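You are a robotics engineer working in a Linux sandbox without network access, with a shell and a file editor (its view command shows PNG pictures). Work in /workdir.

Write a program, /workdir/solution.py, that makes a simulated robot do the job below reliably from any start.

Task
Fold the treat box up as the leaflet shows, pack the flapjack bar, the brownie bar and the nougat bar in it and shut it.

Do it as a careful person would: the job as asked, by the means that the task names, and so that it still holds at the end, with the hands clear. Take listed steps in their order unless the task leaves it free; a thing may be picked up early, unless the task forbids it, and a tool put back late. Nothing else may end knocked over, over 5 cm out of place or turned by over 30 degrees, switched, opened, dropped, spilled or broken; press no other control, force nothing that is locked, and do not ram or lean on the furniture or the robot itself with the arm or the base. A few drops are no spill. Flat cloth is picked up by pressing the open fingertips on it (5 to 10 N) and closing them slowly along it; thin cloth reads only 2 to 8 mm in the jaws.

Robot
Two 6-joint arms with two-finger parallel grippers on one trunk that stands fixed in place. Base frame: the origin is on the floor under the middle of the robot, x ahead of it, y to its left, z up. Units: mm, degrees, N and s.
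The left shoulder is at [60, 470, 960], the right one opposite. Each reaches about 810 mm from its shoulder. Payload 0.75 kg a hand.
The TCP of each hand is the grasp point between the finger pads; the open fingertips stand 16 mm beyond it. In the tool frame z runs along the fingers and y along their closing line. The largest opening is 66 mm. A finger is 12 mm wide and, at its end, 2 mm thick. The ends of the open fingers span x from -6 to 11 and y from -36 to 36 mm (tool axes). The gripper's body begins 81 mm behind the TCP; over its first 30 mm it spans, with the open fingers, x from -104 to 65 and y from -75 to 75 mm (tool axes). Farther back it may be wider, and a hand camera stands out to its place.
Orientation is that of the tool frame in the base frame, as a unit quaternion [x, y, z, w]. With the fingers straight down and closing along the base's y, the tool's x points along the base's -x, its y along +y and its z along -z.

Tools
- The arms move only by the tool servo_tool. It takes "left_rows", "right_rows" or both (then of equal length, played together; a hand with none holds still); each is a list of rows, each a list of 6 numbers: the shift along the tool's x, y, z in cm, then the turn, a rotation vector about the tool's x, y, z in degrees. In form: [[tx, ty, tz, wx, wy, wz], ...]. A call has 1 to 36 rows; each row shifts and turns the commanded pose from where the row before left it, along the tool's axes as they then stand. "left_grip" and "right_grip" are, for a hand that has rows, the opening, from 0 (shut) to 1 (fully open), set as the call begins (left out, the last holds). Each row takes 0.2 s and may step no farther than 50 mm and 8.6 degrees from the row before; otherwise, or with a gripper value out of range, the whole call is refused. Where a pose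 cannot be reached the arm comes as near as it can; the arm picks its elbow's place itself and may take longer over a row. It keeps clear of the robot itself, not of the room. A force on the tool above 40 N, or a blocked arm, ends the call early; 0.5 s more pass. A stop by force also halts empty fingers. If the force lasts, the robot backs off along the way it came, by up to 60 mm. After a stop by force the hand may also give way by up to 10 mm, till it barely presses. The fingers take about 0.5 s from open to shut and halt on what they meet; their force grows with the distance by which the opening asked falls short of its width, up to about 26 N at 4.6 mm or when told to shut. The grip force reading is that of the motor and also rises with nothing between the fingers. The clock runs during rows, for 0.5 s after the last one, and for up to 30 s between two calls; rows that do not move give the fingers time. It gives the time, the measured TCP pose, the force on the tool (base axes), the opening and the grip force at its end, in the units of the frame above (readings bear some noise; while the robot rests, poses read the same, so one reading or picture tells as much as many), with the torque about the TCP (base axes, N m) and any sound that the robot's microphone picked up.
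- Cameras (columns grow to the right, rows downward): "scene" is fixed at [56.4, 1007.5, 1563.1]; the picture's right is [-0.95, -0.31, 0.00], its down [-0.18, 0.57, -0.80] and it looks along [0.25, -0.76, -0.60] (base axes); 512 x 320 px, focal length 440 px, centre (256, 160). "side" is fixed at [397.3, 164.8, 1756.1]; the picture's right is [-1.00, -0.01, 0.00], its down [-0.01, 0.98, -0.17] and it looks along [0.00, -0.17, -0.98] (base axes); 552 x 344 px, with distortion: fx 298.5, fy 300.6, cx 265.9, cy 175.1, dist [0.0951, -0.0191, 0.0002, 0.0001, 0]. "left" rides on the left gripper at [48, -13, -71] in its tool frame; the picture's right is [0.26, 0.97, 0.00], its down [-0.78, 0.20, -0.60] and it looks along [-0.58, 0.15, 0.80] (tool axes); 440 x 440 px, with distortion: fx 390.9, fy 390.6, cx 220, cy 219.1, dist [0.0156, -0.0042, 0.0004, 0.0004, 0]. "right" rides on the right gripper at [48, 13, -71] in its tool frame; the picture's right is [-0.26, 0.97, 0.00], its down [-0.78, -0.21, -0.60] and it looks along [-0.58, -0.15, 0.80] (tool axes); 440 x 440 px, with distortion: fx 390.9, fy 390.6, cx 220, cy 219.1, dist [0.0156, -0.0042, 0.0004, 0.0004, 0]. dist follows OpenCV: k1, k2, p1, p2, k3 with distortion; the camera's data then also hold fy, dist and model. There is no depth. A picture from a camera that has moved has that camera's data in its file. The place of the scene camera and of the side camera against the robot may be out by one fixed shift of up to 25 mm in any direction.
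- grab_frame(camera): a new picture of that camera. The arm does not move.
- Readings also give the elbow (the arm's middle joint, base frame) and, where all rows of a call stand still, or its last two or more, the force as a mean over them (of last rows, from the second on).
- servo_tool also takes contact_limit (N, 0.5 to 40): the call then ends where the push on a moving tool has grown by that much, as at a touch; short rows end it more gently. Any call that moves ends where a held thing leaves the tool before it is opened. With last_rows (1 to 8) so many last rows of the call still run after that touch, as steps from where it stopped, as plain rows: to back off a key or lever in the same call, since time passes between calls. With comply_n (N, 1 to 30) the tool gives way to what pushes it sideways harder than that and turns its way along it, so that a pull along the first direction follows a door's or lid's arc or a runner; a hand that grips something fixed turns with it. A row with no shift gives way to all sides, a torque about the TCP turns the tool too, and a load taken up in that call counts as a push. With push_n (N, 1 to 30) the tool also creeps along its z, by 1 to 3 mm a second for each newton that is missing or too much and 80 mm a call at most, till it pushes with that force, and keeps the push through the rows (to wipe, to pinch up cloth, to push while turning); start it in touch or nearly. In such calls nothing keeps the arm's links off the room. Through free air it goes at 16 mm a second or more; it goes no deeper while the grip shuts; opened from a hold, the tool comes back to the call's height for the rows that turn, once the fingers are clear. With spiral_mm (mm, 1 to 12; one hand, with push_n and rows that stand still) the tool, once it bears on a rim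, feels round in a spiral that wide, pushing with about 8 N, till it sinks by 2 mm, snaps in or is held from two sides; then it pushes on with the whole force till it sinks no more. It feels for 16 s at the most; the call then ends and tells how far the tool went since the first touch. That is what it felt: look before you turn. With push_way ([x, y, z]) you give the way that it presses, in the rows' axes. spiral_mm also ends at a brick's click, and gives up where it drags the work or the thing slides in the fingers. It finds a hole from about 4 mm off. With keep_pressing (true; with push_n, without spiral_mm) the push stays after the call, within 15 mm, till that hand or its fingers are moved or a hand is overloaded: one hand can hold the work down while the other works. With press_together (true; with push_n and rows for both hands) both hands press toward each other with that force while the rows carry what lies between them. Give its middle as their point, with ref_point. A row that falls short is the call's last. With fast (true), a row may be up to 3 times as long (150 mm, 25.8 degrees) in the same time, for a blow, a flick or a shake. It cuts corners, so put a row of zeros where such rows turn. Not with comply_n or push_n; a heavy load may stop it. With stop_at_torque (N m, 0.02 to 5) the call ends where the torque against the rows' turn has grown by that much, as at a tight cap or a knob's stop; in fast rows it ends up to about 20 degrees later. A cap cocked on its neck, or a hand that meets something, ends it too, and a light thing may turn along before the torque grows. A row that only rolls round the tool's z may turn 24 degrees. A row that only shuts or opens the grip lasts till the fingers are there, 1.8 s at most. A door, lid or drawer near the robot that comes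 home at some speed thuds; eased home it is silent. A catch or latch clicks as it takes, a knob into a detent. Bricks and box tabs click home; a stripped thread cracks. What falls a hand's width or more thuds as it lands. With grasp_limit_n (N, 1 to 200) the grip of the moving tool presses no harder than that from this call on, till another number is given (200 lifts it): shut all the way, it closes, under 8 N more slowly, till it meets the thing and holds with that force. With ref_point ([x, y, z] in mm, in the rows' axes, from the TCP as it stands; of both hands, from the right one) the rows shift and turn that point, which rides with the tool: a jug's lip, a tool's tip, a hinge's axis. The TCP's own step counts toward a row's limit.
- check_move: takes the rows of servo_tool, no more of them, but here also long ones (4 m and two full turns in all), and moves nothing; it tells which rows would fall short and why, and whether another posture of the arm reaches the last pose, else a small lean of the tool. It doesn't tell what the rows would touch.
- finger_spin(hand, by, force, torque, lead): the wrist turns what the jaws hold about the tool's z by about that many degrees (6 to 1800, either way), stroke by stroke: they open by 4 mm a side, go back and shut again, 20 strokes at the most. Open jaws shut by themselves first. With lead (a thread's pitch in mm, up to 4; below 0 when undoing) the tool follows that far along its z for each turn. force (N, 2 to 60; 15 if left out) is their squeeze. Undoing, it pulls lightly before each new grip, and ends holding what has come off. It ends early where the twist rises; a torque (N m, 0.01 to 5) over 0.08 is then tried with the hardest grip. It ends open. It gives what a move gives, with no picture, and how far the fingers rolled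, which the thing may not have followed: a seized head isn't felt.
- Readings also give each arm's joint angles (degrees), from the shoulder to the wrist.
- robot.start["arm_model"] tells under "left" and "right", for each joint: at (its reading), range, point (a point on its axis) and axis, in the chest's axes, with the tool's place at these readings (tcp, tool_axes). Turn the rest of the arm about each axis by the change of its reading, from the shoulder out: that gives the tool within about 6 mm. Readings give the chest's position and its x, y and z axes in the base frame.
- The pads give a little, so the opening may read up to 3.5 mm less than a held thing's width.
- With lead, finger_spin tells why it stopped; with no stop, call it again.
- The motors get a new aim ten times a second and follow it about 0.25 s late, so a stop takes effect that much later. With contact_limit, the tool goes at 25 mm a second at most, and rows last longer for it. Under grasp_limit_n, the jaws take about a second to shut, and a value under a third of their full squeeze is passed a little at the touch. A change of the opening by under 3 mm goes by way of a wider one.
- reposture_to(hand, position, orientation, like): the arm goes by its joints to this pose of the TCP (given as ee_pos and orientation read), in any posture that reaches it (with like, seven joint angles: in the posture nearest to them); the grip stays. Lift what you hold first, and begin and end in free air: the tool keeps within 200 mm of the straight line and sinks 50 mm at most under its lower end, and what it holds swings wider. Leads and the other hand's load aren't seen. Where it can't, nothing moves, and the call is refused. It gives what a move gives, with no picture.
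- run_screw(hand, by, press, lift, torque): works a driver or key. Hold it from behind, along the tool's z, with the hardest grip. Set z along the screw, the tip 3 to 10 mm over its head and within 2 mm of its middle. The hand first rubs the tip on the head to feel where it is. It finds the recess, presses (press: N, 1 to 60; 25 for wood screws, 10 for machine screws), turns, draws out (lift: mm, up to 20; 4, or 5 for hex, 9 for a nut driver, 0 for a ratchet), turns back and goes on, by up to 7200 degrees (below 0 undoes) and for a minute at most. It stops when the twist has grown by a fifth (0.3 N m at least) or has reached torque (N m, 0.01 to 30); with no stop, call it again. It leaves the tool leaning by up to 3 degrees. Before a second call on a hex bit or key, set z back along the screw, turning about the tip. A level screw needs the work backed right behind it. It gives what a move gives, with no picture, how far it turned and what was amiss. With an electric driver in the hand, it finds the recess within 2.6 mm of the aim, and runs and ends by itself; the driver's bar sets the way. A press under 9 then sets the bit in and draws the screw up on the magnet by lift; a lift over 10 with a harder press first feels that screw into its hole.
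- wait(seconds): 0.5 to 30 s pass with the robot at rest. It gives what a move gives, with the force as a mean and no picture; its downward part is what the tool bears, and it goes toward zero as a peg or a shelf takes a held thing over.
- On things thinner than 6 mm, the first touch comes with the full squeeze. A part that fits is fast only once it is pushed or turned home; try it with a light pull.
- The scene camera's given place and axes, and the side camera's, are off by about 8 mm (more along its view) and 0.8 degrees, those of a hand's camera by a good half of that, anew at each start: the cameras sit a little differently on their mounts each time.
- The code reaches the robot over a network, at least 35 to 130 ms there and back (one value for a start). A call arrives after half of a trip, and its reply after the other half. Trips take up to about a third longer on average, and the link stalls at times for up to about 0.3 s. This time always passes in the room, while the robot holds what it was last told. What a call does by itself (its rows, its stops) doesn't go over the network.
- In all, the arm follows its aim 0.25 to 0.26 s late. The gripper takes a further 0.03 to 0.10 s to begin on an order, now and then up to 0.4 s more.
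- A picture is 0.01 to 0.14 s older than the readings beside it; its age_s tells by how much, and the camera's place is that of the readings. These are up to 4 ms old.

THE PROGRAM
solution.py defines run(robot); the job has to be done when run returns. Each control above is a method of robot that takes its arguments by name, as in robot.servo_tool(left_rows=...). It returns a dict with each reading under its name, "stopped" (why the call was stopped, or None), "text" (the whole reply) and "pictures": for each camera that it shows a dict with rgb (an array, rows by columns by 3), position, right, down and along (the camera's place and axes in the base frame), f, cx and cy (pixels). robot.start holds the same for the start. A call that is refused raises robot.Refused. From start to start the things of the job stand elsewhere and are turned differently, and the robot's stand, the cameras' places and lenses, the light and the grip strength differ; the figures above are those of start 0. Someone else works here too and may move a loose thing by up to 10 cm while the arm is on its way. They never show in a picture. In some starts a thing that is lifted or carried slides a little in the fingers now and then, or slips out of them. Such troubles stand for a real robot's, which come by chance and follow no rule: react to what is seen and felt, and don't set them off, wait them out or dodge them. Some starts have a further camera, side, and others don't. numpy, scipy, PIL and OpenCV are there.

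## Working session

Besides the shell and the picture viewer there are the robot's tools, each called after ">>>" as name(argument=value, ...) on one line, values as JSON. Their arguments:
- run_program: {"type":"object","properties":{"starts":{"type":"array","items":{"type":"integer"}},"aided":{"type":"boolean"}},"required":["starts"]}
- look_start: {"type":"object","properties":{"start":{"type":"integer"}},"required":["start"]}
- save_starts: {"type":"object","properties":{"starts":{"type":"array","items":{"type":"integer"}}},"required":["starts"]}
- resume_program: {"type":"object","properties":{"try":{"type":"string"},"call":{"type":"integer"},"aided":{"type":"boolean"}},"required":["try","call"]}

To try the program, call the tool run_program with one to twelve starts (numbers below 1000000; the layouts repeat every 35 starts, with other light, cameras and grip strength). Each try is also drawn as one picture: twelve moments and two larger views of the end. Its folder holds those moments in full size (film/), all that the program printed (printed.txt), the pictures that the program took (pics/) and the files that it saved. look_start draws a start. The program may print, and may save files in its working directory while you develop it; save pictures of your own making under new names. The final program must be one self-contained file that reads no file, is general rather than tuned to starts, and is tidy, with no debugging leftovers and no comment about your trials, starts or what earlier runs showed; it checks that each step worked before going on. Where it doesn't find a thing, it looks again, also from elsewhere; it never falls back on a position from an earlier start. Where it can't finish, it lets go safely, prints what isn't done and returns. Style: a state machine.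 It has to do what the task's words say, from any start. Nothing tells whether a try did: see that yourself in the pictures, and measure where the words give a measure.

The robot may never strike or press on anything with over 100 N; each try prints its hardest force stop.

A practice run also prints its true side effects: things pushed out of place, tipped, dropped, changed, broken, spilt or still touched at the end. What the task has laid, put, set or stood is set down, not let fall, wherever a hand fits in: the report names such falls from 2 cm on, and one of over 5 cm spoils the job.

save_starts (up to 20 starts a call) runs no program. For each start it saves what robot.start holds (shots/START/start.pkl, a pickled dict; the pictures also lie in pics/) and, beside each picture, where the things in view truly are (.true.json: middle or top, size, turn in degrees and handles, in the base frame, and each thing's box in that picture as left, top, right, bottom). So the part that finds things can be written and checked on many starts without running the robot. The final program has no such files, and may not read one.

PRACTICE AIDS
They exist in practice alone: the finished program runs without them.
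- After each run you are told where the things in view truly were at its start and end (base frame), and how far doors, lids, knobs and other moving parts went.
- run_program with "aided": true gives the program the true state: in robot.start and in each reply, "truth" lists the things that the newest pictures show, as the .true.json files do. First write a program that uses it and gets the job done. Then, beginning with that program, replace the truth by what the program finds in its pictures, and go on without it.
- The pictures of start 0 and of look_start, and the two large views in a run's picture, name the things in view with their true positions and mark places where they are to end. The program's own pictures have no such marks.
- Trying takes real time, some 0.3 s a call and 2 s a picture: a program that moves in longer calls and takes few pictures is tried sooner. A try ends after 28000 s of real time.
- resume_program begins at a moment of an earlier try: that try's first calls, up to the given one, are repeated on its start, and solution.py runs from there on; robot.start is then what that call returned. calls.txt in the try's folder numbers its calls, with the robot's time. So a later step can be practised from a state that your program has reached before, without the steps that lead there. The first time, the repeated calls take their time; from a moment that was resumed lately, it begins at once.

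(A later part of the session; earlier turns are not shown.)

```bash
cd /workdir; cat c.sh; awk '$1>=497 && $1<=690' runs/075_start104/out.txt | cut -c1-190 | head -150
```

```text
#!/bin/bash
# c.sh RUN FROM TO PATTERN [LINES]
awk -v a=$2 -v b=$3 '{n=($1=="##"||$1=="!!")?$2:$1; if(n+0>=a&&n+0<=b)print}' runs/$1/out.txt | sed -E 's/  */ /g; s/; the commanded pose.*//; s/ \(the readings are.*//; s/the force on the tool passed its limit at//; s/\[ /[/g;'"$X" | grep -E "${4:-.}" | cut -c1-150 | head -${5:-60}
499 LOOK [411  65   0] [-0.1 -0.4  0.4] L=88/85 LF=84/89 LB=86/82 0.92
504 stage -44 1 [0. 0.] e [-3.1 -3.9 -0.5] g 66.0/1 F [-13 -12  16] [417, 67] 0 L=88 R=86 LF=84 RF=88 F=0 T=0 I=-0
505 stage -35 1 [0. 0.] e [-1.9  0.8  0.1] g 66.0/0 F [ -8 -21  11] [417, 67] 0 L=88 R=86 LF=84 RF=88 F=0 T=0 I=-0
506 stage -35 15 [0. 0.] e [-3.   1.9 -4.1] g 66.0/0 F [ -2 -15  -5] [417, 67] 0 L=88 R=86 LF=84 RF=88 F=2 T=3 I=3
507 stage -31 27 [0. 0.] e [-2.7  0.1 -5. ] g 66.0/0 F [ -1 -15  -4] [417, 68] 0 L=88 R=86 LF=84 RF=88 F=3 T=9 I=8
508 stage -26 38 [0. 0.] e [-20.7  25.7   0.3] g 66.0/0 F [-1  1 -4] [417, 68] 0 L=88 R=86 LF=84 RF=88 F=0 T=-0 I=-0
509 stage -16 49 [0. 0.] e [-15.3  16.3  -4.2] g 66.0/0 F [-6 -8  2] [417, 68] 0 L=88 R=86 LF=84 RF=88 F=0 T=-0 I=-0
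510 stage -6 55 [0. 0.] e [-11.4   8.3  -7.2] g 66.0/0 F [-5 -9  1] [417, 68] 0 L=88 R=86 LF=84 RF=88 F=0 T=-0 I=-0
513 prised e [ 1.1 -2.1 -1.9] g 0.0/26 F [1 1 2] [417, 68] 0 L=88 R=86 LF=84 RF=88 F=0 T=-0 I=-0
514 stage -112 2 [0. 0.] e [ 2.6 -1.8 -1.6] g 0.0/26 F [-4 -4  4] [417, 68] 0 L=88 R=86 LF=84 RF=88 F=0 T=-0 I=-0
515 stage -99 3 [0. 0.] e [-3.5  6.4  1. ] g 0.0/26 F [-4 -4  5] [417, 68] 0 L=88 R=86 LF=84 RF=88 F=0 T=-0 I=-0
516 stage -92 16 [0. 0.] e [-5.5 11.5  5.4] g 0.0/26 F [ 0 -1 -5] [417, 68] 0 L=88 R=86 LF=84 RF=88 F=0 T=-0 I=-0
517 stage -83 27 [0. 0.] e [-5.7 11.1  3.8] g 0.0/26 F [ 0 -1 -4] [417, 68] 0 L=88 R=86 LF=84 RF=88 F=0 T=-0 I=-0
518 stage -71 33 [0. 0.] e [-3.6  6.9  2.1] g 0.0/26 F [ 0 -2 -5] [417, 68] 0 L=88 R=86 LF=84 RF=88 F=0 T=-0 I=-0
519 stage -53 31 [0. 0.] e [-2.1  7.3  4.8] g 0.0/26 F [-5 -5  2] [417, 68] 0 L=88 R=86 LF=84 RF=88 F=0 T=-0 I=-0
520 stage -45 40 [0. 0.] e [-4.6  5.9  2.2] g 0.0/25 F [ 5  4 -4] [417, 68] 0 L=88 R=86 LF=84 RF=88 F=0 T=-0 I=-0
521 stage -34 49 [0. 0.] e [-4.6  6.1  2.7] g 0.0/26 F [ 0  0 -4] [417, 68] 0 L=88 R=86 LF=84 RF=88 F=0 T=-0 I=-0
522 stage -17 61 [-0.6  1. ] e [-1.9  0.9 -1.7] g 47.8/0 F [0 1 1] [417, 68] 0 L=88 R=86 LF=84 RF=88 F=0 T=-0 I=-0
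523 stage -5 64 [-1.5  0.6] e [-1.   1.6  0.8] g 47.8/0 F [-4 -4  2] [417, 67] 0 L=88 R=86 LF=84 RF=88 F=0 T=-0 I=-0
524 stage 7 66 [-3.2 -0.3] e [-1.   2.9  1.5] g 47.8/0 F [-5 -5  4] [418, 67] 0 L=88 R=86 LF=84 RF=88 F=0 T=-0 I=-0
525 stage 17 66 [-5. -1.] e [-3.7  3.4  1.1] g 47.8/0 F [-5 -5  2] [418, 67] 0 L=88 R=86 LF=84 RF=88 F=0 T=-0 I=-0
526 stage 24 66 [-5.  -1.7] e [-2.6  3.5  1.2] g 47.8/0 F [-6 -5  3] [418, 67] 0 L=88 R=86 LF=84 RF=88 F=0 T=-0 I=-0
527 stage 28 63 [-5.  -1.5] e [-1.6  3.2 -0.4] g 47.8/0 F [-4 -5  4] [418, 67] 0 L=88 R=86 LF=84 RF=88 F=0 T=-0 I=-0
528 stage 30 56 [-5.   1.7] e [-2.5  0.2 -5.3] g 44.6/0 F [-5 -6  3] [418, 67] 0 L=88 R=86 LF=84 RF=88 F=0 T=-0 I=-0
529 stage 32 48 [-2.7  5. ] e [-2.2 -3.8 -7.2] g 44.6/0 F [-4 -4  3] [418, 67] 0 L=88 R=86 LF=84 RF=88 F=0 T=-0 I=-0
530 stage 31 40 [-1.  5.] e [-1.3 -2.8 -4.4] g 40.8/0 F [-5 -6  3] [418, 67] 0 L=88 R=86 LF=84 RF=88 F=0 T=-0 I=-0
531 stage 29 31 [-0.3  5. ] e [-1.4 -1.2 -3.2] g 35.8/0 F [-6 -7  3] [418, 67] 0 L=88 R=86 LF=84 RF=88 F=0 T=-0 I=-0
532 stage 26 22 [0. 5.] e [ 0.5 -0.5 -1.5] g 29.8/0 F [-6 -8  3] [418, 67] 0 L=88 R=86 LF=84 RF=88 F=0 T=-0 I=-0
533 pinched e [-3.1  1.8 -4.3] g 0.0/0 F [-6 -9  3] [418, 67] 0 L=88 R=86 LF=84 RF=88 F=0 T=-0 I=-0
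535 level e [ 2.5 -0.9 -0.2] g 0.0/0 F [ -7 -11   2] [418, 67] 0 L=88 R=86 LF=84 RF=88 F=0 T=-0 I=-0
538 front released e [ 0.2  0.1 -2. ] g 30.0/0 F [ 1  0 -4] [417, 69] 0 L=88 R=86 LF=84 RF=88 F=0 T=-0 I=-0
542 LOOK [412  68   0] [0.7 1.1 0.2] L=88/88 R=86/87 F=0/1 T=0/4 I=0/-5 0.93
549 stage -44 1 [0. 0.] e [-3.3 -3.5 -0.5] g 66.0/0 F [-12 -12  15] [417, 69] 0 L=88 R=86 LF=84 RF=88 F=0 T=-0 I=-0
550 stage -35 1 [0. 0.] e [-2.2 -0.5 -0.3] g 66.0/0 F [-10 -23  13] [417, 69] 0 L=88 R=86 LF=84 RF=88 F=0 T=-0 I=-0
551 stage -35 15 [0. 0.] e [-1.8  0.6 -5.8] g 66.0/0 F [ -2 -16  -6] [417, 69] 0 L=88 R=86 LF=84 RF=88 F=3 T=2 I=1
552 stage -31 27 [0. 0.] e [-2.1 -1.2 -5.8] g 66.0/0 F [ -2 -16  -4] [417, 70] 0 L=88 R=86 LF=84 RF=88 F=3 T=9 I=8
553 stage -26 38 [0. 0.] e [-1.7 -2.1 -5.9] g 66.0/0 F [ -1 -14  -2] [418, 70] 0 L=88 R=86 LF=84 RF=88 F=5 T=14 I=13
554 stage -16 49 [0. 0.] e [-17.5  18.2  -4. ] g 66.0/0 F [-6 -8  1] [418, 70] 0 L=88 R=86 LF=84 RF=88 F=0 T=-1 I=-0
555 stage -6 55 [0. 0.] e [-12.7   9.5  -6.5] g 66.0/0 F [-6 -7  1] [418, 70] 0 L=88 R=86 LF=84 RF=88 F=0 T=-1 I=-0
558 prised e [-0.3 -0.7 -2.1] g 0.0/26 F [1 1 3] [418, 70] 0 L=88 R=86 LF=84 RF=88 F=0 T=-1 I=-0
559 stage -112 2 [0. 0.] e [ 0.8 -0.3 -1.1] g 0.0/25 F [-4 -3  4] [418, 70] 0 L=88 R=86 LF=84 RF=88 F=0 T=-1 I=-0
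560 stage -99 3 [0. 0.] e [-4.5  7.9  1.3] g 0.0/26 F [-5 -4  4] [418, 70] 0 L=88 R=86 LF=84 RF=88 F=0 T=-1 I=-0
561 stage -92 16 [0. 0.] e [-5.9 12.3  4.5] g 0.0/26 F [ 1  0 -5] [418, 70] 0 L=88 R=86 LF=84 RF=88 F=0 T=-1 I=-0
562 stage -83 27 [0. 0.] e [-7.  11.5  3.5] g 0.0/25 F [ 0  0 -6] [418, 70] 0 L=88 R=86 LF=84 RF=88 F=0 T=-1 I=-0
563 stage -71 33 [0. 0.] e [-4.2  6.9  1.6] g 0.0/26 F [ 0  0 -4] [418, 70] 0 L=88 R=86 LF=84 RF=88 F=0 T=-1 I=-0
564 stage -53 31 [0. 0.] e [-3.9  7.9  3.4] g 0.0/26 F [-5 -6  2] [418, 70] 0 L=88 R=86 LF=84 RF=88 F=0 T=-1 I=-0
565 stage -45 40 [0. 0.] e [-5.2  8.2  3.5] g 0.0/26 F [ 6  6 -4] [418, 70] 0 L=88 R=86 LF=84 RF=88 F=0 T=-1 I=-0
566 stage -34 49 [0. 0.] e [-5.   6.7  2.5] g 0.0/26 F [ 1  1 -5] [418, 70] 0 L=88 R=86 LF=84 RF=88 F=0 T=-1 I=-0
567 stage -17 61 [-0.7  0.7] e [-3.   1.2 -1.2] g 47.8/0 F [1 1 2] [418, 70] 0 L=88 R=86 LF=84 RF=88 F=0 T=-1 I=-0
568 stage -5 64 [-1.7  0. ] e [-0.4  1.6  1.2] g 47.8/0 F [-6 -5  3] [418, 70] 0 L=88 R=86 LF=84 RF=88 F=0 T=-1 I=-0
569 stage 7 66 [-3.2 -0.1] e [-1.4  2.5  0.2] g 47.8/0 F [-5 -4  4] [418, 70] 0 L=88 R=86 LF=84 RF=88 F=0 T=-1 I=-0
570 stage 17 66 [-5.  -0.5] e [-4.1  3.7  0.8] g 47.8/0 F [-4 -5  3] [418, 70] 0 L=88 R=86 LF=84 RF=88 F=0 T=-1 I=-0
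571 stage 24 66 [-5.  -1.6] e [-3.1  3.7  1.7] g 47.8/0 F [-5 -4  3] [418, 70] 0 L=88 R=86 LF=84 RF=88 F=0 T=-1 I=-0
572 stage 28 63 [-5.  -1.2] e [-3.7  2.8 -0.6] g 47.8/0 F [-5 -4  4] [418, 70] 0 L=88 R=86 LF=84 RF=88 F=0 T=-1 I=-0
573 stage 30 56 [-4.9  1.8] e [-3.7 -0.2 -4.9] g 44.6/0 F [-5 -7  3] [418, 70] 0 L=88 R=86 LF=84 RF=88 F=0 T=-1 I=-0
574 stage 32 48 [-2.5  5. ] e [-2.7 -3.9 -7. ] g 44.6/0 F [-4 -6  4] [418, 70] 0 L=88 R=86 LF=84 RF=88 F=0 T=-1 I=-0
575 stage 31 40 [-0.6  5. ] e [-1.6 -3.2 -4.6] g 40.8/0 F [-6 -6  3] [418, 70] 0 L=88 R=86 LF=84 RF=88 F=0 T=-1 I=-0
576 stage 29 31 [-0.3  5. ] e [-1.8 -0.5 -2.8] g 35.8/0 F [-6 -8  2] [418, 70] 0 L=88 R=86 LF=84 RF=88 F=0 T=-1 I=-0
577 stage 26 22 [-0.9  5. ] e [-0.7  1.  -1.3] g 29.8/0 F [-7 -6  4] [418, 70] 0 L=88 R=86 LF=84 RF=88 F=0 T=-1 I=-0
578 pinched e [-2.9  1.4 -4.5] g 0.0/0 F [ -8 -11   2] [418, 70] 0 L=88 R=86 LF=84 RF=88 F=0 T=-1 I=-0
580 level e [ 1.9 -1.5  0. ] g 0.0/0 F [ -7 -12   2] [418, 70] 0 L=88 R=86 LF=84 RF=88 F=0 T=-1 I=-0
583 front released e [-0.1  0.2 -1.8] g 30.0/0 F [ 2  3 -4] [417, 71] 0 L=88 R=86 LF=84 RF=88 F=0 T=-0 I=-0
587 LOOK [412  70   0] [1.1 0.8 0.2] L=88/88 R=86/87 F=0/2 T=0/0 I=0/-3 0.92
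594 stage -44 1 [0. 0.] e [-4.  -3.3 -0.6] g 66.0/0 F [-11 -10  16] [418, 70] 0 L=88 R=86 LF=84 RF=88 F=0 T=-0 I=-0
595 stage -35 1 [0. 0.] e [-2.2 -1.4 -0.4] g 66.0/0 F [-10 -24  13] [418, 70] 0 L=88 R=86 LF=84 RF=88 F=0 T=-0 I=-0
596 stage -35 15 [0. 0.] e [-2.  -0.  -5.9] g 66.0/0 F [ -1 -16  -6] [418, 70] 1 L=88 R=86 LF=84 RF=88 F=3 T=2 I=1
597 stage -31 27 [0. 0.] e [-1.2 -1.9 -4.7] g 66.0/0 F [ -2 -16  -3] [418, 71] 1 L=88 R=86 LF=84 RF=88 F=3 T=9 I=9
598 stage -26 38 [0. 0.] e [-1.5 -2.7 -6.3] g 66.0/0 F [ -2 -15  -1] [419, 71] 1 L=88 R=86 LF=84 RF=88 F=4 T=14 I=14
599 stage -16 49 [0. 0.] e [-18.3  19.1  -2.9] g 66.0/0 F [-6 -8  2] [419, 71] 1 L=88 R=86 LF=84 RF=88 F=1 T=-0 I=-1
600 stage -6 55 [0. 0.] e [-12.    9.6  -6.3] g 66.0/0 F [-6 -9  3] [419, 71] 1 L=88 R=86 LF=84 RF=88 F=1 T=-0 I=-1
603 prised e [ 0.4 -0.5 -2.2] g 0.0/26 F [1 1 3] [419, 71] 1 L=88 R=86 LF=84 RF=88 F=1 T=-0 I=-1
604 stage -112 2 [0. 0.] e [ 0.7 -0.5 -1. ] g 0.0/26 F [-4 -3  4] [419, 71] 1 L=88 R=86 LF=84 RF=88 F=1 T=-0 I=-1
605 stage -99 3 [0. 0.] e [-4.8  7.6  1.7] g 0.0/26 F [-6 -4  3] [419, 71] 1 L=88 R=86 LF=84 RF=88 F=1 T=-0 I=-1
606 stage -92 16 [0. 0.] e [-6.5 12.7  5.4] g 0.0/26 F [ 0 -1 -5] [419, 71] 1 L=88 R=86 LF=84 RF=88 F=1 T=-0 I=-1
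607 stage -83 27 [0. 0.] e [-7.  10.3  3.5] g 0.0/26 F [ 0 -1 -4] [419, 71] 1 L=88 R=86 LF=84 RF=88 F=1 T=-0 I=-1
608 stage -71 33 [0. 0.] e [-3.5  6.7  2.6] g 0.0/25 F [ 0  0 -5] [419, 71] 1 L=88 R=86 LF=84 RF=88 F=1 T=-0 I=-1
609 stage -53 31 [0. 0.] e [-3.3  7.8  3.8] g 0.0/26 F [-5 -5  2] [419, 71] 1 L=88 R=86 LF=84 RF=88 F=1 T=-0 I=-1
610 stage -45 40 [0. 0.] e [-5.3  9.   3.6] g 0.0/26 F [ 7  7 -4] [419, 71] 1 L=88 R=86 LF=84 RF=88 F=1 T=-0 I=-1
611 stage -34 49 [0. 0.] e [-5.   6.9  2.7] g 0.0/26 F [ 0  1 -3] [419, 71] 1 L=88 R=86 LF=84 RF=88 F=1 T=-0 I=-1
612 stage -17 61 [-0.4  0.6] e [-1.4  0.7 -1. ] g 47.5/0 F [1 2 3] [419, 71] 1 L=88 R=86 LF=84 RF=88 F=1 T=-0 I=-1
613 stage -5 64 [-1.9 -0.5] e [-0.8  2.4  1.8] g 47.5/0 F [-5 -5  4] [419, 71] 1 L=88 R=86 LF=84 RF=88 F=1 T=-0 I=-1
614 stage 7 66 [-3.7 -0.5] e [-3.5  3.1  0.1] g 47.5/0 F [-5 -4  3] [419, 71] 1 L=88 R=86 LF=84 RF=88 F=1 T=-0 I=-1
615 stage 17 66 [-5.  -1.1] e [-2.7  3.4  1. ] g 47.5/0 F [-6 -6  3] [419, 71] 1 L=88 R=86 LF=84 RF=88 F=1 T=-0 I=-1
616 stage 24 66 [-5. -2.] e [-2.7  4.2  1.5] g 47.5/0 F [-6 -5  3] [419, 71] 1 L=88 R=86 LF=84 RF=88 F=1 T=-0 I=-1
617 stage 28 63 [-5.  -1.4] e [-3.4  2.9 -1.1] g 47.5/0 F [-4 -5  4] [419, 71] 1 L=88 R=86 LF=84 RF=88 F=1 T=-0 I=-1
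618 stage 30 56 [-5.   1.9] e [-2.5  0.9 -5.4] g 44.6/0 F [-4 -4  3] [419, 71] 1 L=88 R=86 LF=84 RF=88 F=1 T=-0 I=-1
619 stage 32 48 [-3.  5.] e [-2.  -3.3 -6.5] g 44.6/0 F [-5 -6  3] [419, 71] 1 L=88 R=86 LF=84 RF=88 F=1 T=-0 I=-1
620 stage 31 40 [-1.  5.] e [-1.9 -3.4 -5.3] g 40.6/0 F [-5 -6  3] [419, 71] 1 L=88 R=86 LF=84 RF=88 F=1 T=-0 I=-1
621 stage 29 31 [-0.4  5. ] e [-0.8 -1.  -3.4] g 35.5/0 F [-6 -7  2] [419, 71] 1 L=88 R=86 LF=84 RF=88 F=1 T=-0 I=-1
622 stage 26 22 [-0.8  5. ] e [-1.1  0.6 -1.6] g 29.5/0 F [-6 -8  3] [419, 71] 1 L=88 R=86 LF=84 RF=88 F=1 T=-0 I=-1
623 pinched e [-2.9  3.  -4. ] g 0.0/0 F [-2 -3  2] [419, 71] 1 L=88 R=86 LF=84 RF=88 F=1 T=-0 I=-1
625 level e [ 2.7 -0.9  0.1] g 0.0/0 F [ -7 -11   2] [419, 71] 1 L=88 R=86 LF=84 RF=88 F=1 T=-0 I=-1
628 front released e [2.3 1.2 1.9] g 30.0/0 F [ 5  7 -3] [418, 72] 1 L=88 R=86 LF=84 RF=88 F=1 T=-0 I=-1
632 LOOK [413  70   0] [0.5 0.4 0.1] L=88/88 R=86/87 F=1/2 T=0/1 I=-1/-3 0.94
639 stage -44 1 [0. 0.] e [-3.  -2.6 -0.1] g 66.0/0 F [-12 -12  15] [418, 71] 1 L=88 R=86 LF=84 RF=88 F=1 T=-0 I=-1
640 stage -35 1 [0. 0.] e [-2.3 -0.4  0.1] g 66.0/0 F [-10 -21  11] [418, 71] 1 L=88 R=86 LF=84 RF=88 F=1 T=-0 I=-1
641 stage -35 15 [0. 0.] e [-2.6  0.7 -5.4] g 66.0/0 F [  0 -15  -4] [418, 72] 1 L=88 R=86 LF=84 RF=88 F=2 T=3 I=2
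642 stage -31 27 [0. 0.] e [-2.3 -0.9 -5.2] g 66.0/0 F [ -2 -15  -3] [419, 72] 1 L=88 R=86 LF=84 RF=88 F=3 T=9 I=8
643 stage -26 38 [0. 0.] e [-2.1 -1.5 -5.8] g 66.0/0 F [ -2 -15  -2] [419, 72] 1 L=88 R=86 LF=84 RF=88 F=4 T=15 I=14
644 stage -16 49 [0. 0.] e [-1.5 -4.3 -6.9] g 66.0/0 F [ -9 -18   5] [419, 72] 1 L=88 R=86 LF=84 RF=88 F=6 T=26 I=15
645 stage -6 55 [0. 0.] e [-0.2 -2.6 -6.8] g 66.0/0 F [ -7 -14   4] [419, 72] 1 L=88 R=86 LF=84 RF=88 F=6 T=42 I=15
648 prised e [ 1.  -0.7 -1.6] g 0.0/23 F [0 1 3] [419, 72] 1 L=88 R=86 LF=84 RF=88 F=-0 T=22 I=0
649 stage -112 2 [0. 0.] e [ 1.4  0.4 -0.1] g 0.0/23 F [-4 -3  4] [419, 72] 1 L=88 R=86 LF=84 RF=88 F=-0 T=22 I=0
650 stage -99 3 [0. 0.] e [-4.   2.8 -1.3] g 0.0/23 F [-8 -9  6] [419, 72] 1 L=88 R=86 LF=84 RF=88 F=-0 T=20 I=-0
651 stage -92 16 [0. 0.] e [-3.8  6.1  3.1] g 0.0/23 F [-4 -7 -2] [419, 72] 1 L=88 R=86 LF=84 RF=88 F=-0 T=36 I=6
652 stage -83 27 [0. 0.] e [-4.1  5.7  2.3] g 0.0/23 F [-3 -6 -3] [419, 72] 1 L=88 R=86 LF=84 RF=88 F=2 T=45 I=10
653 stage -71 33 [0. 0.] e [-3.   3.7  1.3] g 0.0/23 F [-2 -5 -3] [419, 72] 1 L=88 R=86 LF=84 RF=88 F=3 T=56 I=11
654 stage -53 31 [0. 0.] e [ 3.4 -1.7  1.2] g 0.0/22 F [ -7 -11   4] [419, 72] 1 L=88 R=86 LF=84 RF=88 F=10 T=65 I=10
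655 stage -45 40 [0. 0.] e [ 3.6 -1.  -0.1] g 0.0/23 F [ 7  2 -4] [419, 72] 1 L=88 R=86 LF=84 RF=88 F=19 T=70 I=9
656 stage -34 49 [0. 0.] e [ 4.1 -1.   0.4] g 0.0/23 F [ 0 -4 -2] [419, 72] 1 L=88 R=86 LF=84 RF=88 F=32 T=70 I=9
657 stage -17 61 [-0.4 -1.3] e [2.4 0.7 2.1] g 48.5/1 F [ 0 -2  6] [419, 72] 1 L=87 R=86 LF=84 RF=88 F=47 T=70 I=8
658 stage -5 64 [-0.  -1.3] e [ 2.  -0.7  0. ] g 48.5/0 F [-5 -8  3] [419, 72] 1 L=86 R=86 LF=85 RF=88 F=56 T=71 I=8
659 stage 7 66 [-0.6 -1.6] e [1.5 1.  0.6] g 48.5/0 F [-5 -7  4] [419, 72] 1 L=86 R=86 LF=87 RF=88 F=70 T=64 I=7
660 stage 17 66 [-2.  -2.8] e [-1.2  2.3  2. ] g 48.5/0 F [-5 -7  4] [419, 72] 1 L=86 R=86 LF=88 RF=88 F=78 T=63 I=6
661 stage 24 66 [-2.9 -3.5] e [-1.5  1.6  1.1] g 49.0/1 F [-4 -7  6] [419, 72] 1 L=86 R=86 LF=89 RF=89 F=86 T=58 I=6
662 stage 28 63 [-3.3 -4. ] e [-0.9  0.6  0.8] g 49.0/2 F [ -6 -12   8] [419, 72] 1 L=86 R=86 LF=94 RF=93 F=91 T=57 I=5
663 stage 30 56 [-2.5 -3.1] e [ 0.7 -1.3 -1.5] g 45.4/2 F [-6 -8  8] [419, 72] 1 L=87 R=87 LF=95 RF=95 F=91 T=69 I=9
664 stage 32 48 [-2.2 -1.7] e [ 0.5 -0.5 -2.3] g 45.6/2 F [-4 -6  9] [419, 72] 1 L=88 R=88 LF=96 RF=96 F=91 T=83 I=12
665 stage 31 40 [-2.4 -0.2] e [-1.4  0.4 -2.5] g 41.5/3 F [-3 -5  7] [419, 72] 1 L=90 R=90 LF=92 RF=93 F=90 T=97 I=13
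669 stage 29 31 [0. 0.] e [0. 0. 0.] g 39.4/1 F [ 0 -1  1] [420, 73] 1 L=90 R=90 LF=90 RF=90 F=90 T=97 I=22
671 stage 26 22 [-1.2 -2.5] e [0.1 2.1 4.2] g 30.5/3 F [-3 -6  8] [420, 75] 1 L=90 R=90 LF=90 RF=90 F=89 T=98 I=37
672 pinched e [-1.5  5.1  5.1] g 20.4/9 F [-4 -6  7] [419, 74] 1 L=90 R=90 LF=90 RF=90 F=89 T=98 I=60
674 level e [-1.2  4.1  5.7] g 19.4/30 F [-6 -7  5] [420, 74] 1 L=90 R=90 LF=90 RF=90 F=89 T=96 I=63
677 level e [0.3 0.9 5. ] g 8.4/24 F [ -7 -10   6] [421, 75] 1 L=90 R=89 LF=90 RF=90 F=90 T=73 I=107
678 inward e [ 0.8 -0.1  3.7] g 10.8/31 F [-5 -9 15] [421, 75] 1 L=90 R=89 LF=90 RF=90 F=90 T=80 I=100
682 front released e [-1.  -0.   0.2] g 30.5/0 F [ 8 13 -3] [418, 71] 1 L=90 R=89 LF=90 RF=90 F=90 T=80 I=99
686 LOOK [414  70   0] [1.1 0.9 0.2] L=90/90 R=89/90 F=90/89 T=80/69 I=99/34 0.88
690 borne e [ 1.1  1.7 -0.9] g 0.0/22 F [-4 -3 24] [419, 72] 1 F=90 T=94 I=85
```

```bash
cd /workdir; for s in 104 87 79 81 82 83 84 85 86 88 89 115; do echo == $s; grep -E "stage -(44|35|31|26|16|6) " runs/075_start$s/out.txt | head -7 | sed -E 's/  */ /g; s/\[0. 0.\]//; s/L=.*RF=[0-9]+//; s/g 66.0\/.//' | cut -c1-120; done
```

```text
== 104
504 stage -44 1  e [-3.1 -3.9 -0.5]  F [-13 -12 16] [417, 67] 0  F=0 T=0 I=-0
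505 stage -35 1  e [-1.9 0.8 0.1]  F [ -8 -21 11] [417, 67] 0  F=0 T=0 I=-0
506 stage -35 15  e [-3. 1.9 -4.1]  F [ -2 -15 -5] [417, 67] 0  F=2 T=3 I=3
507 stage -31 27  e [-2.7 0.1 -5. ]  F [ -1 -15 -4] [417, 68] 0  F=3 T=9 I=8
508 stage -26 38  e [-20.7 25.7 0.3]  F [-1 1 -4] [417, 68] 0  F=0 T=-0 I=-0
509 stage -16 49  e [-15.3 16.3 -4.2]  F [-6 -8 2] [417, 68] 0  F=0 T=-0 I=-0
510 stage -6 55  e [-11.4 8.3 -7.2]  F [-5 -9 1] [417, 68] 0  F=0 T=-0 I=-0
== 87
485 stage -44 1  e [-4.5 -6.3 0.6]  F [-12 -14 21] [374, 56] 0  F=0 T=0 I=-0
486 stage -35 1  e [0. 0. 0.] g 65.5/0 F [4 6 1] [374, 56] 0  F=0 T=0 I=-0
487 stage -35 15  e [-16.9 27.4 6.9] g 65.8/0 F [-1 0 -4] [374, 56] 0  F=0 T=0 I=-0
488 stage -31 27  e [-17.1 23.1 3.4] g 65.8/0 F [ 0 0 -5] [374, 56] 0  F=0 T=0 I=-0
489 stage -26 38  e [-16.7 18.8 -1. ] g 65.8/0 F [ 0 -1 -5] [374, 56] 0  F=0 T=0 I=-0
490 stage -16 49  e [-12.2 10.4 -1.6] g 65.8/0 F [-5 -7 0] [374, 56] 0  F=0 T=0 I=-0
491 stage -6 55  e [-9.2 1.6 -8. ] g 65.8/0 F [-6 -8 1] [374, 56] 0  F=0 T=0 I=-0
== 79
534 stage -44 1  e [-4. -2.1 -0.5]  F [-10 -11 15] [404, 64] 1  F=-0 T=1 I=-0
535 stage -35 1  e [-3.5 0.7 -0.2]  F [ -8 -22 11] [404, 64] 1  F=-0 T=1 I=-0
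536 stage -35 15  e [-0.8 4.4 -1.3]  F [ 0 -14 -4] [406, 67] 1  F=3 T=4 I=4
537 stage -31 27  e [-2.5 0.3 -3.2]  F [ -2 -14 -4] [406, 67] 1  F=4 T=10 I=9
538 stage -26 38  e [-2.3 -0. -3.9]  F [ -2 -15 -2] [406, 67] 1  F=6 T=14 I=14
539 stage -16 49  e [-1.5 -4.8 -7.2]  F [ -7 -17 5] [406, 67] 1  F=6 T=24 I=15
540 stage -6 55  e [-2. -2.1 -6.5]  F [ -6 -13 5] [406, 67] 1  F=3 T=46 I=15
== 81
497 stage -44 1  e [-4.8 -3.8 -0.8]  F [-10 -9 16] [406, 64] 0  F=0 T=0 I=-0
498 stage -35 1  e [-4.8 1.3 -0. ]  F [ -8 -20 11] [406, 64] 0  F=0 T=0 I=-0
499 stage -35 15  e [-4.7 2. -6.5]  F [ 0 -14 -6] [406, 65] 0  F=3 T=2 I=1
500 stage -31 27  e [-4.4 -0.4 -7.2]  F [ -3 -14 -5] [407, 65] 0  F=4 T=8 I=7
501 stage -26 38  e [-4.2 -1.6 -8. ]  F [ -3 -13 -3] [407, 65] 0  F=5 T=12 I=12
502 stage -16 49  e [-3.7 -6.3 -8.9]  F [ -9 -19 4] [407, 66] 0  F=8 T=18 I=14
503 stage -6 55  e [-2.1 -4.8 -7.5]  F [ -6 -12 5] [407, 66] 0  F=6 T=38 I=14
== 82
526 stage -44 1  e [-2.2 -3.4 -0.9]  F [-10 -11 15] [387, 84] -1  F=0 T=0 I=-0
527 stage -35 1  e [-3.6 0.1 -0.3]  F [ -8 -23 13] [387, 84] -1  F=0 T=0 I=0
528 stage -35 15  e [-3.2 1.4 -4.6]  F [ -2 -18 -5] [387, 85] -1  F=3 T=3 I=2
529 stage -31 27  e [-3.4 0.3 -2.7]  F [ -3 -15 -4] [387, 86] -1  F=4 T=10 I=10
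530 stage -26 38  e [-3. -0.2 -3.4]  F [ -3 -15 -3] [387, 86] -1  F=6 T=15 I=14
531 stage -16 49  e [-3.2 -1.5 -4.7]  F [ -7 -16 4] [387, 86] -1  F=4 T=33 I=15
532 stage -6 55  e [-3.3 -2.5 -6.5]  F [ -6 -13 4] [387, 86] -1  F=3 T=47 I=15
== 83
517 stage -44 1  e [-3.9 -2.9 -1. ] g 65.9/1 F [-8 -8 12] [399, 72] 1  F=0 T=0 I=-0
518 stage -35 1  e [-2.1 0.4 -0.4] g 65.9/0 F [-10 -24 10] [399, 72] 1  F=-0 T=0 I=-0
519 stage -35 15  e [-1.7 2.3 -3. ] g 66.1/0 F [ -3 -16 -5] [400, 73] 1  F=3 T=3 I=3
520 stage -31 27  e [-1.5 0.1 -4. ] g 65.9/0 F [ -2 -16 -4] [400, 73] 1  F=4 T=9 I=8
521 stage -26 38  e [-1.1 -0.7 -4.8] g 65.9/0 F [ -2 -15 -2] [400, 73] 1  F=6 T=13 I=13
522 stage -16 49  e [-1.1 -4.3 -5.6] g 65.9/0 F [ -8 -19 5] [400, 73] 1  F=8 T=23 I=15
523 stage -6 55  e [-1.4 -3.2 -4.8] g 65.9/0 F [ -6 -15 5] [400, 73] 1  F=5 T=42 I=15
== 84
520 stage -44 1  e [-3.5 -2.8 0.4]  F [-12 -12 16] [422, 55] -1  F=0 T=0 I=-0
521 stage -35 1  e [-2.8 -0.2 0.8]  F [ -6 -20 10] [422, 55] -1  F=0 T=0 I=-0
522 stage -35 15  e [-2.2 4. -0. ]  F [ -1 -11 -6] [423, 58] -1  F=3 T=5 I=4
523 stage -31 27  e [-3.1 0.4 -2.1]  F [ -4 -16 -1] [424, 59] -1  F=4 T=10 I=9
524 stage -26 38  e [-3.1 -0.7 -3.9]  F [ -3 -13 -2] [424, 59] -1  F=6 T=15 I=14
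525 stage -16 49  e [-2.5 -3.6 -6.4]  F [ -8 -17 4] [424, 59] -1  F=5 T=27 I=15
526 stage -6 55  e [-2. -2.1 -7. ]  F [ -7 -13 2] [424, 59] -1  F=6 T=43 I=15
== 85
487 stage -44 1  e [-4.1 -3.2 0.5]  F [-10 -10 14] [402, 63] 0  F=0 T=0 I=-0
488 stage -35 1  e [-3.1 1.3 0.5]  F [-10 -22 14] [402, 64] 0  F=0 T=0 I=0
489 stage -35 15  e [-3. 3.1 -3. ]  F [ -1 -15 -6] [402, 66] 0  F=3 T=3 I=3
490 stage -31 27  e [-3.3 -0.2 -4.4]  F [ -3 -16 -3] [403, 66] 0  F=4 T=9 I=8
491 stage -26 38  e [-3.1 -1. -4.4]  F [ -3 -14 -2] [403, 66] 0  F=6 T=14 I=13
492 stage -16 49  e [-3. -4.7 -5.9]  F [ -8 -18 5] [403, 66] 0  F=7 T=23 I=14
493 stage -6 55  e [-2.9 -1.8 -5.8]  F [ -7 -14 4] [403, 67] 0  F=4 T=45 I=14
== 86
550 stage -44 1  e [-2.5 -3.8 -0.4] g 65.9/0 F [-9 -8 12] [410, 55] 0  F=0 T=0 I=-0
551 stage -35 1  e [-0.5 -0. -0.3] g 66.2/1 F [-11 -22 15] [411, 55] 0  F=0 T=0 I=-0
552 stage -35 15  e [1.5 3.4 0.7] g 65.9/1 F [ 2 -10 -4] [412, 58] 0  F=3 T=5 I=5
553 stage -31 27  e [ 0.6 -0.5 -2.5] g 65.9/1 F [ -1 -14 -3] [412, 58] 0  F=5 T=9 I=9
554 stage -26 38  e [ 0.4 -1.8 -4.3] g 65.9/0 F [ -1 -13 -2] [413, 58] 0  F=7 T=13 I=12
555 stage -16 49  e [ 0.5 -8.4 -7.8] g 65.9/0 F [ -6 -18 4] [413, 58] 0  F=11 T=15 I=14
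556 stage -6 55  e [ 0.8 -5.5 -6.6] g 65.9/0 F [ -6 -13 5] [413, 58] 0  F=5 T=39 I=15
== 88
508 stage -44 1  e [-5.4 -5.3 -2.9] g 65.9/1 F [-12 -13 13] [392, 65] 0  F=0 T=0 I=-0
509 stage -35 1  e [-4.4 1.2 -2. ] g 65.9/1 F [ -9 -21 10] [393, 66] 0  F=0 T=0 I=-0
510 stage -35 15  e [-2.9 2.3 -3.8] g 65.9/1 F [ -1 -14 -5] [393, 67] 0  F=4 T=3 I=3
511 stage -31 27  e [-2.9 0.3 -4.6] g 65.9/0 F [ -2 -15 -3] [394, 67] 0  F=4 T=10 I=9
512 stage -26 38  e [-2.8 -0.5 -5.1] g 65.9/1 F [ -4 -14 0] [394, 67] 0  F=6 T=14 I=14
513 stage -16 49  e [-2.2 -4.7 -7.6] g 65.9/1 F [ -9 -18 5] [394, 68] 0  F=8 T=22 I=14
514 stage -6 55  e [-0.9 -2.6 -7.2] g 65.9/0 F [ -7 -14 3] [394, 68] 0  F=7 T=41 I=14
== 89
426 stage -44 1  e [-3.5 -2.6 -1.1] g 66.1/0 F [-10 -9 13] [405, 54] -1  F=0 T=0 I=-0
427 stage -35 1  e [-3.1 -0. -1.1] g 66.1/0 F [-10 -23 14] [405, 54] -1  F=0 T=0 I=-0
428 stage -35 15  e [-2.5 1.4 -5.1] g 66.1/0 F [ -2 -15 -5] [406, 55] -1  F=3 T=3 I=2
429 stage -31 27  e [-2.8 0.2 -4.2] g 66.1/0 F [ -3 -16 -4] [406, 55] -1  F=4 T=10 I=10
430 stage -26 38  e [-2.7 -0.8 -4.9] g 66.1/0 F [ -1 -14 -1] [406, 55] -1  F=6 T=15 I=14
431 stage -16 49  e [-2.4 -3.3 -6.9] g 66.1/0 F [ -6 -16 4] [406, 55] -1  F=4 T=30 I=15
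432 stage -6 55  e [-2.6 -3.5 -7.4] g 66.1/1 F [ -6 -12 5] [406, 55] -1  F=5 T=44 I=14
== 115
510 stage -44 1  e [-2.7 -3.5 -1.4] g 65.9/0 F [-8 -8 11] [398, 68] -1  F=0 T=0 I=-0
511 stage -35 1  e [-3.5 1.6 -0.9] g 66.2/0 F [-10 -21 10] [398, 68] -1  F=0 T=0 I=-0
512 stage -35 15  e [-2.9 4.1 -1.3] g 66.2/0 F [ -3 -14 -4] [398, 70] -1  F=3 T=5 I=5
513 stage -31 27  e [-3. 1.3 -2.9] g 65.9/0 F [ -2 -14 -3] [399, 70] -1  F=4 T=11 I=10
514 stage -26 38  e [-3.8 0.7 -2.9] g 65.9/0 F [ -2 -12 -3] [399, 70] -1  F=8 T=14 I=13
515 stage -16 49  e [-2.9 -4.1 -5.5] g 65.9/0 F [ -8 -17 5] [399, 70] -1  F=10 T=20 I=14
516 stage -6 55  e [-2.7 -2.2 -5.8] g 65.9/0 F [ -6 -13 4] [399, 70] -1  F=8 T=41 I=13
```

```bash
cd /workdir; cat src/motion.py src/rig.py
```

```text
from kin import *

# ---------------------------------------------------------------- arms

TABLE = 740.0
FULL_GAP = 66.0
TIP = np.array([3.5, 0.0, 16.4])                              # between the fingertips, tool frame
STIFFNESS = np.array([86.0, 305.0, 300.0, 80.0, 88.0, 20.0])  # N m per radian
FIRM = 28.0                                                   # N, as read: well short of the robot's stop
NO_FORCE = (0.0, 0.0, 0.0)


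class Trouble(Exception):
    """A step cannot go on as planned."""


def gravity_load(tool, points, axes):
    """Torque (N m) that the arm's own weight puts on each joint."""
    masses = [(2, 0.8, points[2]), (3, 0.6, (points[2] + points[3]) / 2), (6, 0.9, (points[3] + tool[:3, 3]) / 2)]
    return sum(-0.00981 * kg * np.cross(axes, place - points)[:, 2] * (np.arange(6) < joints)
               for joints, kg, place in masses)


class Arm:
    """One soft arm: its readings, its commanded pose and what has been learnt of its errors."""

    def __init__(self, name, reply):
        self.name = name
        self.shoulder = SHOULDER[name]
        self.errors = np.zeros(15)      # shoulder shift, joint offsets, camera shift, camera turn
        self.lag = np.array([0.2, 0.72, 0.48, 0.13, 0.1, 0.33])   # degrees that a joint trails its aim
        self.sag = np.array([0.0, 0.13, 0.15, 0.2, 0.2, 0.0])     # degrees per N m of the arm's weight
        self.doubt = np.diag(np.r_[np.zeros(6), 0.05, 0.1, 0.14, 0.05, 0.05, 0.05, 0, 0.03, 0.05, 0.15, 0.15, 0] ** 2)
        self.read(reply)
        self.restart()

    def read(self, reply):
        q = read_joints(reply, self.name)
        tool, points, axes = arm_chain(self.shoulder, q)
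        miss = np.array(reply[self.name + '_ee_pos']) - tool[:3, 3]
        J = np.radians(np.cross(axes[:3], tool[:3, 3] - points[:3])).T
        q[:3] += 0.6 * np.linalg.solve(J.T @ J + np.eye(3), J.T @ miss)
        self.q = q
        self.gap = reply[self.name + '_finger_gap']
        self.squeeze = reply[self.name + '_grip_force']
        self.felt = np.array(reply[self.name + '_ft_force'])

    def restart(self, sunk=1.0):
        """Guess the commanded pose from the readings and the share of its sag by which the arm has sunk."""
        self.aim = self.q - sunk * self.sag * gravity_load(*arm_chain(self.shoulder, self.q))
        self.commanded = arm_chain(self.shoulder, self.aim)[0]
        self.pivot = self.commanded[:3, 3].copy()
        self.doubt[:6], self.doubt[:, :6] = 0, 0
        self.doubt[:6, :6] = np.diag([3.0, 3.0, 4.0, 0.5, 0.5, 0.5]) ** 2
        self.goal, self.goal_q = self.pose, self.q.copy()
        self.way, self.force, self.trim = np.zeros(6), np.zeros(3), np.zeros(3)

    def chain(self, q, errors=None):
        """Where the arm truly is at these readings."""
        errors = self.errors if errors is None else errors
        return arm_chain(self.shoulder + errors[:3], q + errors[3:9])

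    @property
    def pose(self):
        return self.chain(self.q)[0]

    @property
    def lack(self):
        """How far the fingertips are from their goal."""
        return np.linalg.norm(apply(self.goal, TIP) - apply(self.pose, TIP))

    @property
    def firm(self):
        """The present push, with its downward part set right by what is felt."""
        return np.r_[self.force[:2], np.clip(self.force[2] + 0.7 * (np.linalg.norm(self.felt) - FIRM), -44, -18)]

    def joints_for(self, T, nearest=False):
        """The readings at which the tool truly is at T. Where there are none: None, or the nearest."""
        q = wrap(arm_joints(self.shoulder + self.errors[:3], T) - self.errors[3:9])
        within = np.clip(q, JOINT_LOW, JOINT_HIGH)
        return within if nearest or (within == q).all() else None

    def rows_to(self, T, force):
        """Rows that bring the tool to T while its tips press with that force."""
        q = self.joints_for(frame(self.trim) @ T, nearest=True)
        self.way = np.clip(self.way + (q - self.goal_q) / 0.05, -1, 1)
        self.goal, self.goal_q, self.force = T, q, np.asarray(force, float)
        tool, points, axes = arm_chain(self.shoulder, q)
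        torque = np.cross(axes, apply(tool, TIP) - points) @ self.force / 1000
        self.aim = q + np.degrees(torque / STIFFNESS) + self.lag * self.way - self.sag * gravity_load(tool, points, axes)
        begin = self.commanded
        target = arm_chain(self.shoulder, np.clip(self.aim, JOINT_LOW + 0.3, JOINT_HIGH - 0.3))[0]
        far, turn = gap_between(begin, target)
        parts, rows = int(max(far / 49, turn / 8.5)) + 1, []
        for i in range(parts):
            there = blend(begin, target, (i + 1) / parts)
            step = inverse(self.commanded) @ there
            self.commanded = there
            rows.append([float(v) for v in np.r_[step[:3, 3] / 10, vec_of(step[:3, :3])]])
        return rows

    def learn(self):
        """After a move through free air: refine the commanded pose, the joints' lag and their sag.

        Tells whether the arm was where it was expected.
        """
        tool, points, axes = arm_chain(self.shoulder, self.q)
        J = np.r_[np.radians(np.cross(axes, tool[:3, 3] - points)).T, axes.T]
        carried = np.eye(6)
        carried[:3, 3:] = np.radians(np.cross(np.eye(3), tool[:3, 3] - self.pivot)).T
        H = np.c_[carried, -J * self.way, J * gravity_load(tool, points, axes)]
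        miss = J @ (self.q - self.goal_q)
        noise = np.diag([1.0, 1.0, 1.0, 0.4, 0.4, 0.4]) ** 2
        expected = miss @ np.linalg.solve(H @ self.doubt @ H.T + noise, miss) < 60
        if not expected:
            self.pivot, H[:, :6] = tool[:3, 3], np.eye(6)
            self.doubt[:6, :6] += 400 * noise
        gain = np.linalg.solve(H @ self.doubt @ H.T + noise, H @ self.doubt).T
        change = gain @ miss
        self.doubt -= gain @ H @ self.doubt
        self.doubt[:6, :6] += np.diag([0.1, 0.1, 0.1, 0.01, 0.01, 0.01]) ** 2
        self.commanded = frame(self.pivot + change[:3], rot_vec(change[3:6])) @ frame(-self.pivot) @ self.commanded
        self.lag += change[6:12]
        self.sag += change[12:]
        return expected


# ---------------------------------------------------------------- the hand's shape

def hand_axes(along, closing):
    """The tool's axes with the fingers pointing along one direction and closing along another."""
    z = unit(along)
    y = unit(np.asarray(closing, float) - z * np.dot(closing, z))
    return np.array([np.cross(y, z), y, z]).T


def leaning(heading, lean, roll):
    """The tool's axes with the fingers pointing down and toward a heading; with no roll the camera is on top."""
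    return rot_z(heading) @ rot_y(-lean) @ rot_x(180) @ rot_z(roll)


def finger_corners(side, gap, back=0.0):
    """Corners (tool frame) of a finger's section so far behind its tip."""
    return np.array([[x, side * (gap / 2 + y), TIP[2] - back]
                     for x in (-1.3 - 0.38 * back, 8.4 + 0.3 * back) for y in (0.096 * back, 2.5 + 0.42 * back)])


def finger_room(T, gap, points):
    """How far the nearest of some points is from the fingers."""
    x, y, z = apply(inverse(T), points).T
    back, out = TIP[2] - z, np.abs(y) - gap / 2
    return np.max([-back, back - 97, -1.3 - 0.38 * back - x, x - 8.4 - 0.3 * back,
                   0.096 * back - out, out - 2.5 - 0.42 * back], axis=0).min(initial=100)


def tip_pose(place, R, side=0, gap=0.0):
    """The tool pose with the lowest corner of a fingertip (side 0: of both) at the height of a place, right over it."""
    corners = np.concatenate([finger_corners(s, gap) for s in ((side,) if side else (1, -1))]) @ R.T
    middle = R @ (TIP + [0, side * gap / 2, 0])
    return frame(np.asarray(place, float) - [middle[0], middle[1], corners[:, 2].min()], R)


HAND_BALLS = np.array([[0, 57, -99, 18], [0, -57, -99, 18], [0, 25, -103, 24], [0, -25, -103, 24],
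                       [-80, 0, -105, 27], [-45, 0, -115, 24], [50, 13, -82, 17], [50, -13, -82, 17],
                       [0, 0, -140, 36], [0, 0, -175, 34]], float)


def arm_balls(arm, q):
    """Balls (centre and radius) that hold the hand, but for its fingertips, and the forearm."""
    tool, points, _ = arm.chain(q)
    forearm = points[3] + np.linspace(0, 1, 7)[:, None] * (points[2] - points[3])
    return np.c_[np.r_[apply(tool, HAND_BALLS[:, :3]), forearm], np.r_[HAND_BALLS[:, 3], np.full(7, 34.0)]]
from boxmodel import *

# ---------------------------------------------------------------- moving

CRUISE = TABLE + 95.0       # height of the fingertips on the way from place to place
NOTHING = np.zeros((0, 4))


def lifted(T, by):
    return frame([0, 0, by]) @ T


def as_balls(points, radius=2.0):
    return np.c_[points, np.full(len(points), radius)]


def swept(arm, poses):
    """The room that an arm takes up in a run of poses."""
    return np.concatenate([arm_balls(arm, arm.joints_for(T)) for T in poses]) + [0, 0, 0, 8]


class Rig:
    """Both arms, and what they have to keep clear of."""

    def __init__(self, robot, box, bars):
        self.robot, self.box, self.bars = robot, box, bars
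        self.left, self.right = self.arms = [Arm(name, robot.start) for name in ('left', 'right')]
        self.leaflet = np.zeros((0, 3))     # points on the leaflet's face
        self.clutter = np.zeros((0, 3))     # points over things that are no part of the job
        self.clicks, self.slipped = 0, False

    def things(self, but=None):
        """Points on all that lies on the table beside the box."""
        return np.concatenate([self.leaflet, self.clutter] + [bar.points for bar in self.bars if bar.place is not None and bar is not but])

    def other(self, arm):
        return self.right if arm is self.left else self.left

    def take(self, reply):
        """Read a reply. Tells whether there was no stop, which makes both arms forget their commanded poses."""
        for arm in self.arms:
            arm.read(reply)
            if reply['stopped']:
                arm.restart()
        self.slipped = 'held thing' in (reply['stopped'] or '')
        self.clicks += sum(line.count('click') for line in reply['text'].splitlines() if line.startswith('heard'))
        return not reply['stopped']

    def wait(self, seconds):
        before = [arm.pose for arm in self.arms]
        self.take(self.robot.wait(seconds=float(seconds)))
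        for arm, pose in zip(self.arms, before):
            backed_off = gap_between(pose, arm.pose)[0] > 5 and np.linalg.norm(arm.felt) < 7
            if backed_off:
                self.note('BACKED OFF', arm)
                arm.restart(0.4)

    def play(self, runs, **options):
        """Take each arm through its run of poses and forces, a row each. Tells whether there was no stop."""
        for arm, run in runs.items():
            if any(gap_between(arm.chain(arm.joints_for(T, nearest=True))[0], T)[0] > 15 for T, _ in run):
                raise Trouble('the %s arm cannot reach %s' % (arm.name, np.round(run[-1][0][:3, 3])))
        rows = {arm: [row for T, force in run for row in arm.rows_to(T, force)] for arm, run in runs.items()}
        count = max(map(len, rows.values()))
        for i in range(0, count, 36):
            part = {arm.name + '_rows': (rows[arm] + [[0.0] * 6] * count)[i:min(i + 36, count)] for arm in runs}
            if not self.take(self.robot.servo_tool(**part, **options)):
                return False
        return True

    def move(self, arm, *targets, step=25.0, turn=7.0, force=NO_FORCE, still=0, gap=None, **options):
        """Go in straight lines through the targets, the push of the fingertips changing to the force given."""
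        poses, last = [], arm.goal
        for T in targets:
            far, angle = gap_between(last, T)
            parts = int(max(far / step, angle / turn) - 1e-6) + 1
            poses += [blend(last, T, (i + 1) / parts) for i in range(parts)]
            last = T
        change = np.asarray(force, float) - arm.force
        ramp = int(np.linalg.norm(change) / 8) + 1
        poses += [last] * (max(ramp - len(poses), 0) + still)
        if gap is not None:
            options[arm.name + '_grip'] = float(np.clip(gap / FULL_GAP, 0, 1))
        return self.play({arm: [(T, arm.force + change * min(1, (i + 1) / ramp)) for i, T in enumerate(poses)]}, **options)

    def work(self, arm, *targets, **options):
        """A move that goes on where card slides in the jaws. Such a stop also ends the other hand's push."""
        other = self.other(arm)
        pose, force = other.goal, other.force
        for _ in range(3):
            if self.move(arm, *targets, **options):
                return True
            if not self.slipped or (force.any() and not self.move(other, pose, force=force)):
                break
            targets = targets[-1:]
        return False

    def settle(self, arm, within=0.8):
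        """In free air: work off what the tool lacks of its goal."""
        for _ in range(3):
            if not within < arm.lack < 10:
                return
            arm.trim = arm.trim + 0.8 * (apply(arm.goal, TIP) - apply(arm.pose, TIP))
            self.move(arm)

    def room(self, arm, q, obstacles):
        """How far the hand and forearm keep from the table, the stand and some obstacles (balls)."""
        balls = arm_balls(arm, q)
        gaps = np.c_[balls[:, 2] - TABLE - CARD, np.hypot(np.maximum(balls[:, 0] - 200, 0), np.maximum(balls[:, 2] - 835, 0)),
                     cdist(balls[:, :3], obstacles[:, :3]) - obstacles[:, 3]]
        return (gaps.min(1) - balls[:, 3]).min()

    def strain(self, arm, poses, obstacles=NOTHING):
        """How near a run of poses comes to the arm's limits and to obstacles: 0 is easy, inf is impossible."""
        worst, last, obstacles = 0.0, None, np.r_[as_balls(self.things(), 8), obstacles]
        for T in poses:
            q = arm.joints_for(T)
            if q is None or (last is not None and np.abs(q - last).max() > 140):
                return np.inf
            margins = [(67 - q[1]) / 8, (q[2] - 22) / 15, (150 - q[2]) / 15, (q[4] - 10) / 20,
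                       (122 - q[4]) / 10, (150 - abs(q[3])) / 40, (170 - abs(q[5])) / 25]
            if min(margins) >= 0:
                margins.append(self.room(arm, q, obstacles) / 15)
            if min(margins) < 0:
                return np.inf
            worst, last = max(worst, (np.maximum(1 - np.array(margins), 0) ** 2).sum()), q
        return worst

    def easiest(self, arm, ways, obstacles=NOTHING):
        """Of some ways (cost, poses), the poses of the one that suits the arm best."""
        best, least = None, np.inf
        for cost, poses in sorted(ways, key=lambda way: way[0]):
            if cost >= least:
                break
            cost += self.strain(arm, [lifted(poses[0], max(CRUISE - poses[0][2, 3] + 15, 0)), *poses], obstacles)
            if cost < least:
                best, least = poses, cost
        if best is None:
            raise Trouble('the %s arm finds no posture for its move' % arm.name)
        return best

    def aloft(self, poses):
        """The poses, lifted so that the hand is over whatever stands near it."""
        card, raised = self.box.raised_points(), []
        for T in poses:
            hand = apply(T, [TIP, [0, 0, -60], [0, 0, -130]])
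            near = cdist(card[:, :2], hand[:, :2]).min(1) < 95
            raised.append(lifted(T, max(card[near, 2].max(initial=CRUISE - 35) + 35 - hand[0, 2], 0)))
        return raised

    def travel(self, arm, T, gap=None):
        """Go up, across by the joints and down to T."""
        arm.trim = np.zeros(3)
        ends = self.aloft([arm.goal, T])
        begin, end = [arm.joints_for(X, nearest=True) for X in ends]
        parts = int(np.max(np.abs(end - begin) / [4, 5, 5, 7, 7, 7])) + 1
        way = self.aloft([arm.chain(q)[0] for q in np.linspace(begin, end, parts + 1)])
        way = [arm.chain(arm.joints_for(X, nearest=True))[0] for X in way]
        if gap_between(arm.goal, way[0])[0] > 20:
            self.move(arm, way[0])
            self.expect(arm)
        if not self.move(arm, *way, T, step=45, turn=8, gap=gap):
            raise Trouble('the %s arm met something on its way' % arm.name)
        if not self.expect(arm):
            self.move(arm, way[-1], T)

    def expect(self, arm):
        good = arm.learn()
        good or self.note('UNEXPECTED %s %s' % (arm.q - arm.goal_q, arm.q), arm)
        return good

    def park(self, *arms):
        for arm in arms:
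            rest = arm.chain(np.array([-12 * np.sign(arm.shoulder[1]), 5, 85, 0, 75, 0]))[0]
            if gap_between(arm.goal, rest)[0] > 30:
                self.travel(arm, rest, FULL_GAP)

    def withdraw(self):
        """Let go of whatever is held or pressed, and get both hands clear."""
        for arm in self.arms:
            try:
                if apply(arm.pose, TIP)[2] < CRUISE + 100:
                    self.move(arm, gap=arm.gap + 10, grasp_limit_n=200, still=2)
                    self.move(arm, arm.chain(arm.joints_for(arm.goal @ frame([0, 0, -40]), nearest=True))[0], step=10)
                self.park(arm)
            except (Trouble, self.robot.Refused) as trouble:
                print('While getting clear: %s.' % trouble)
```

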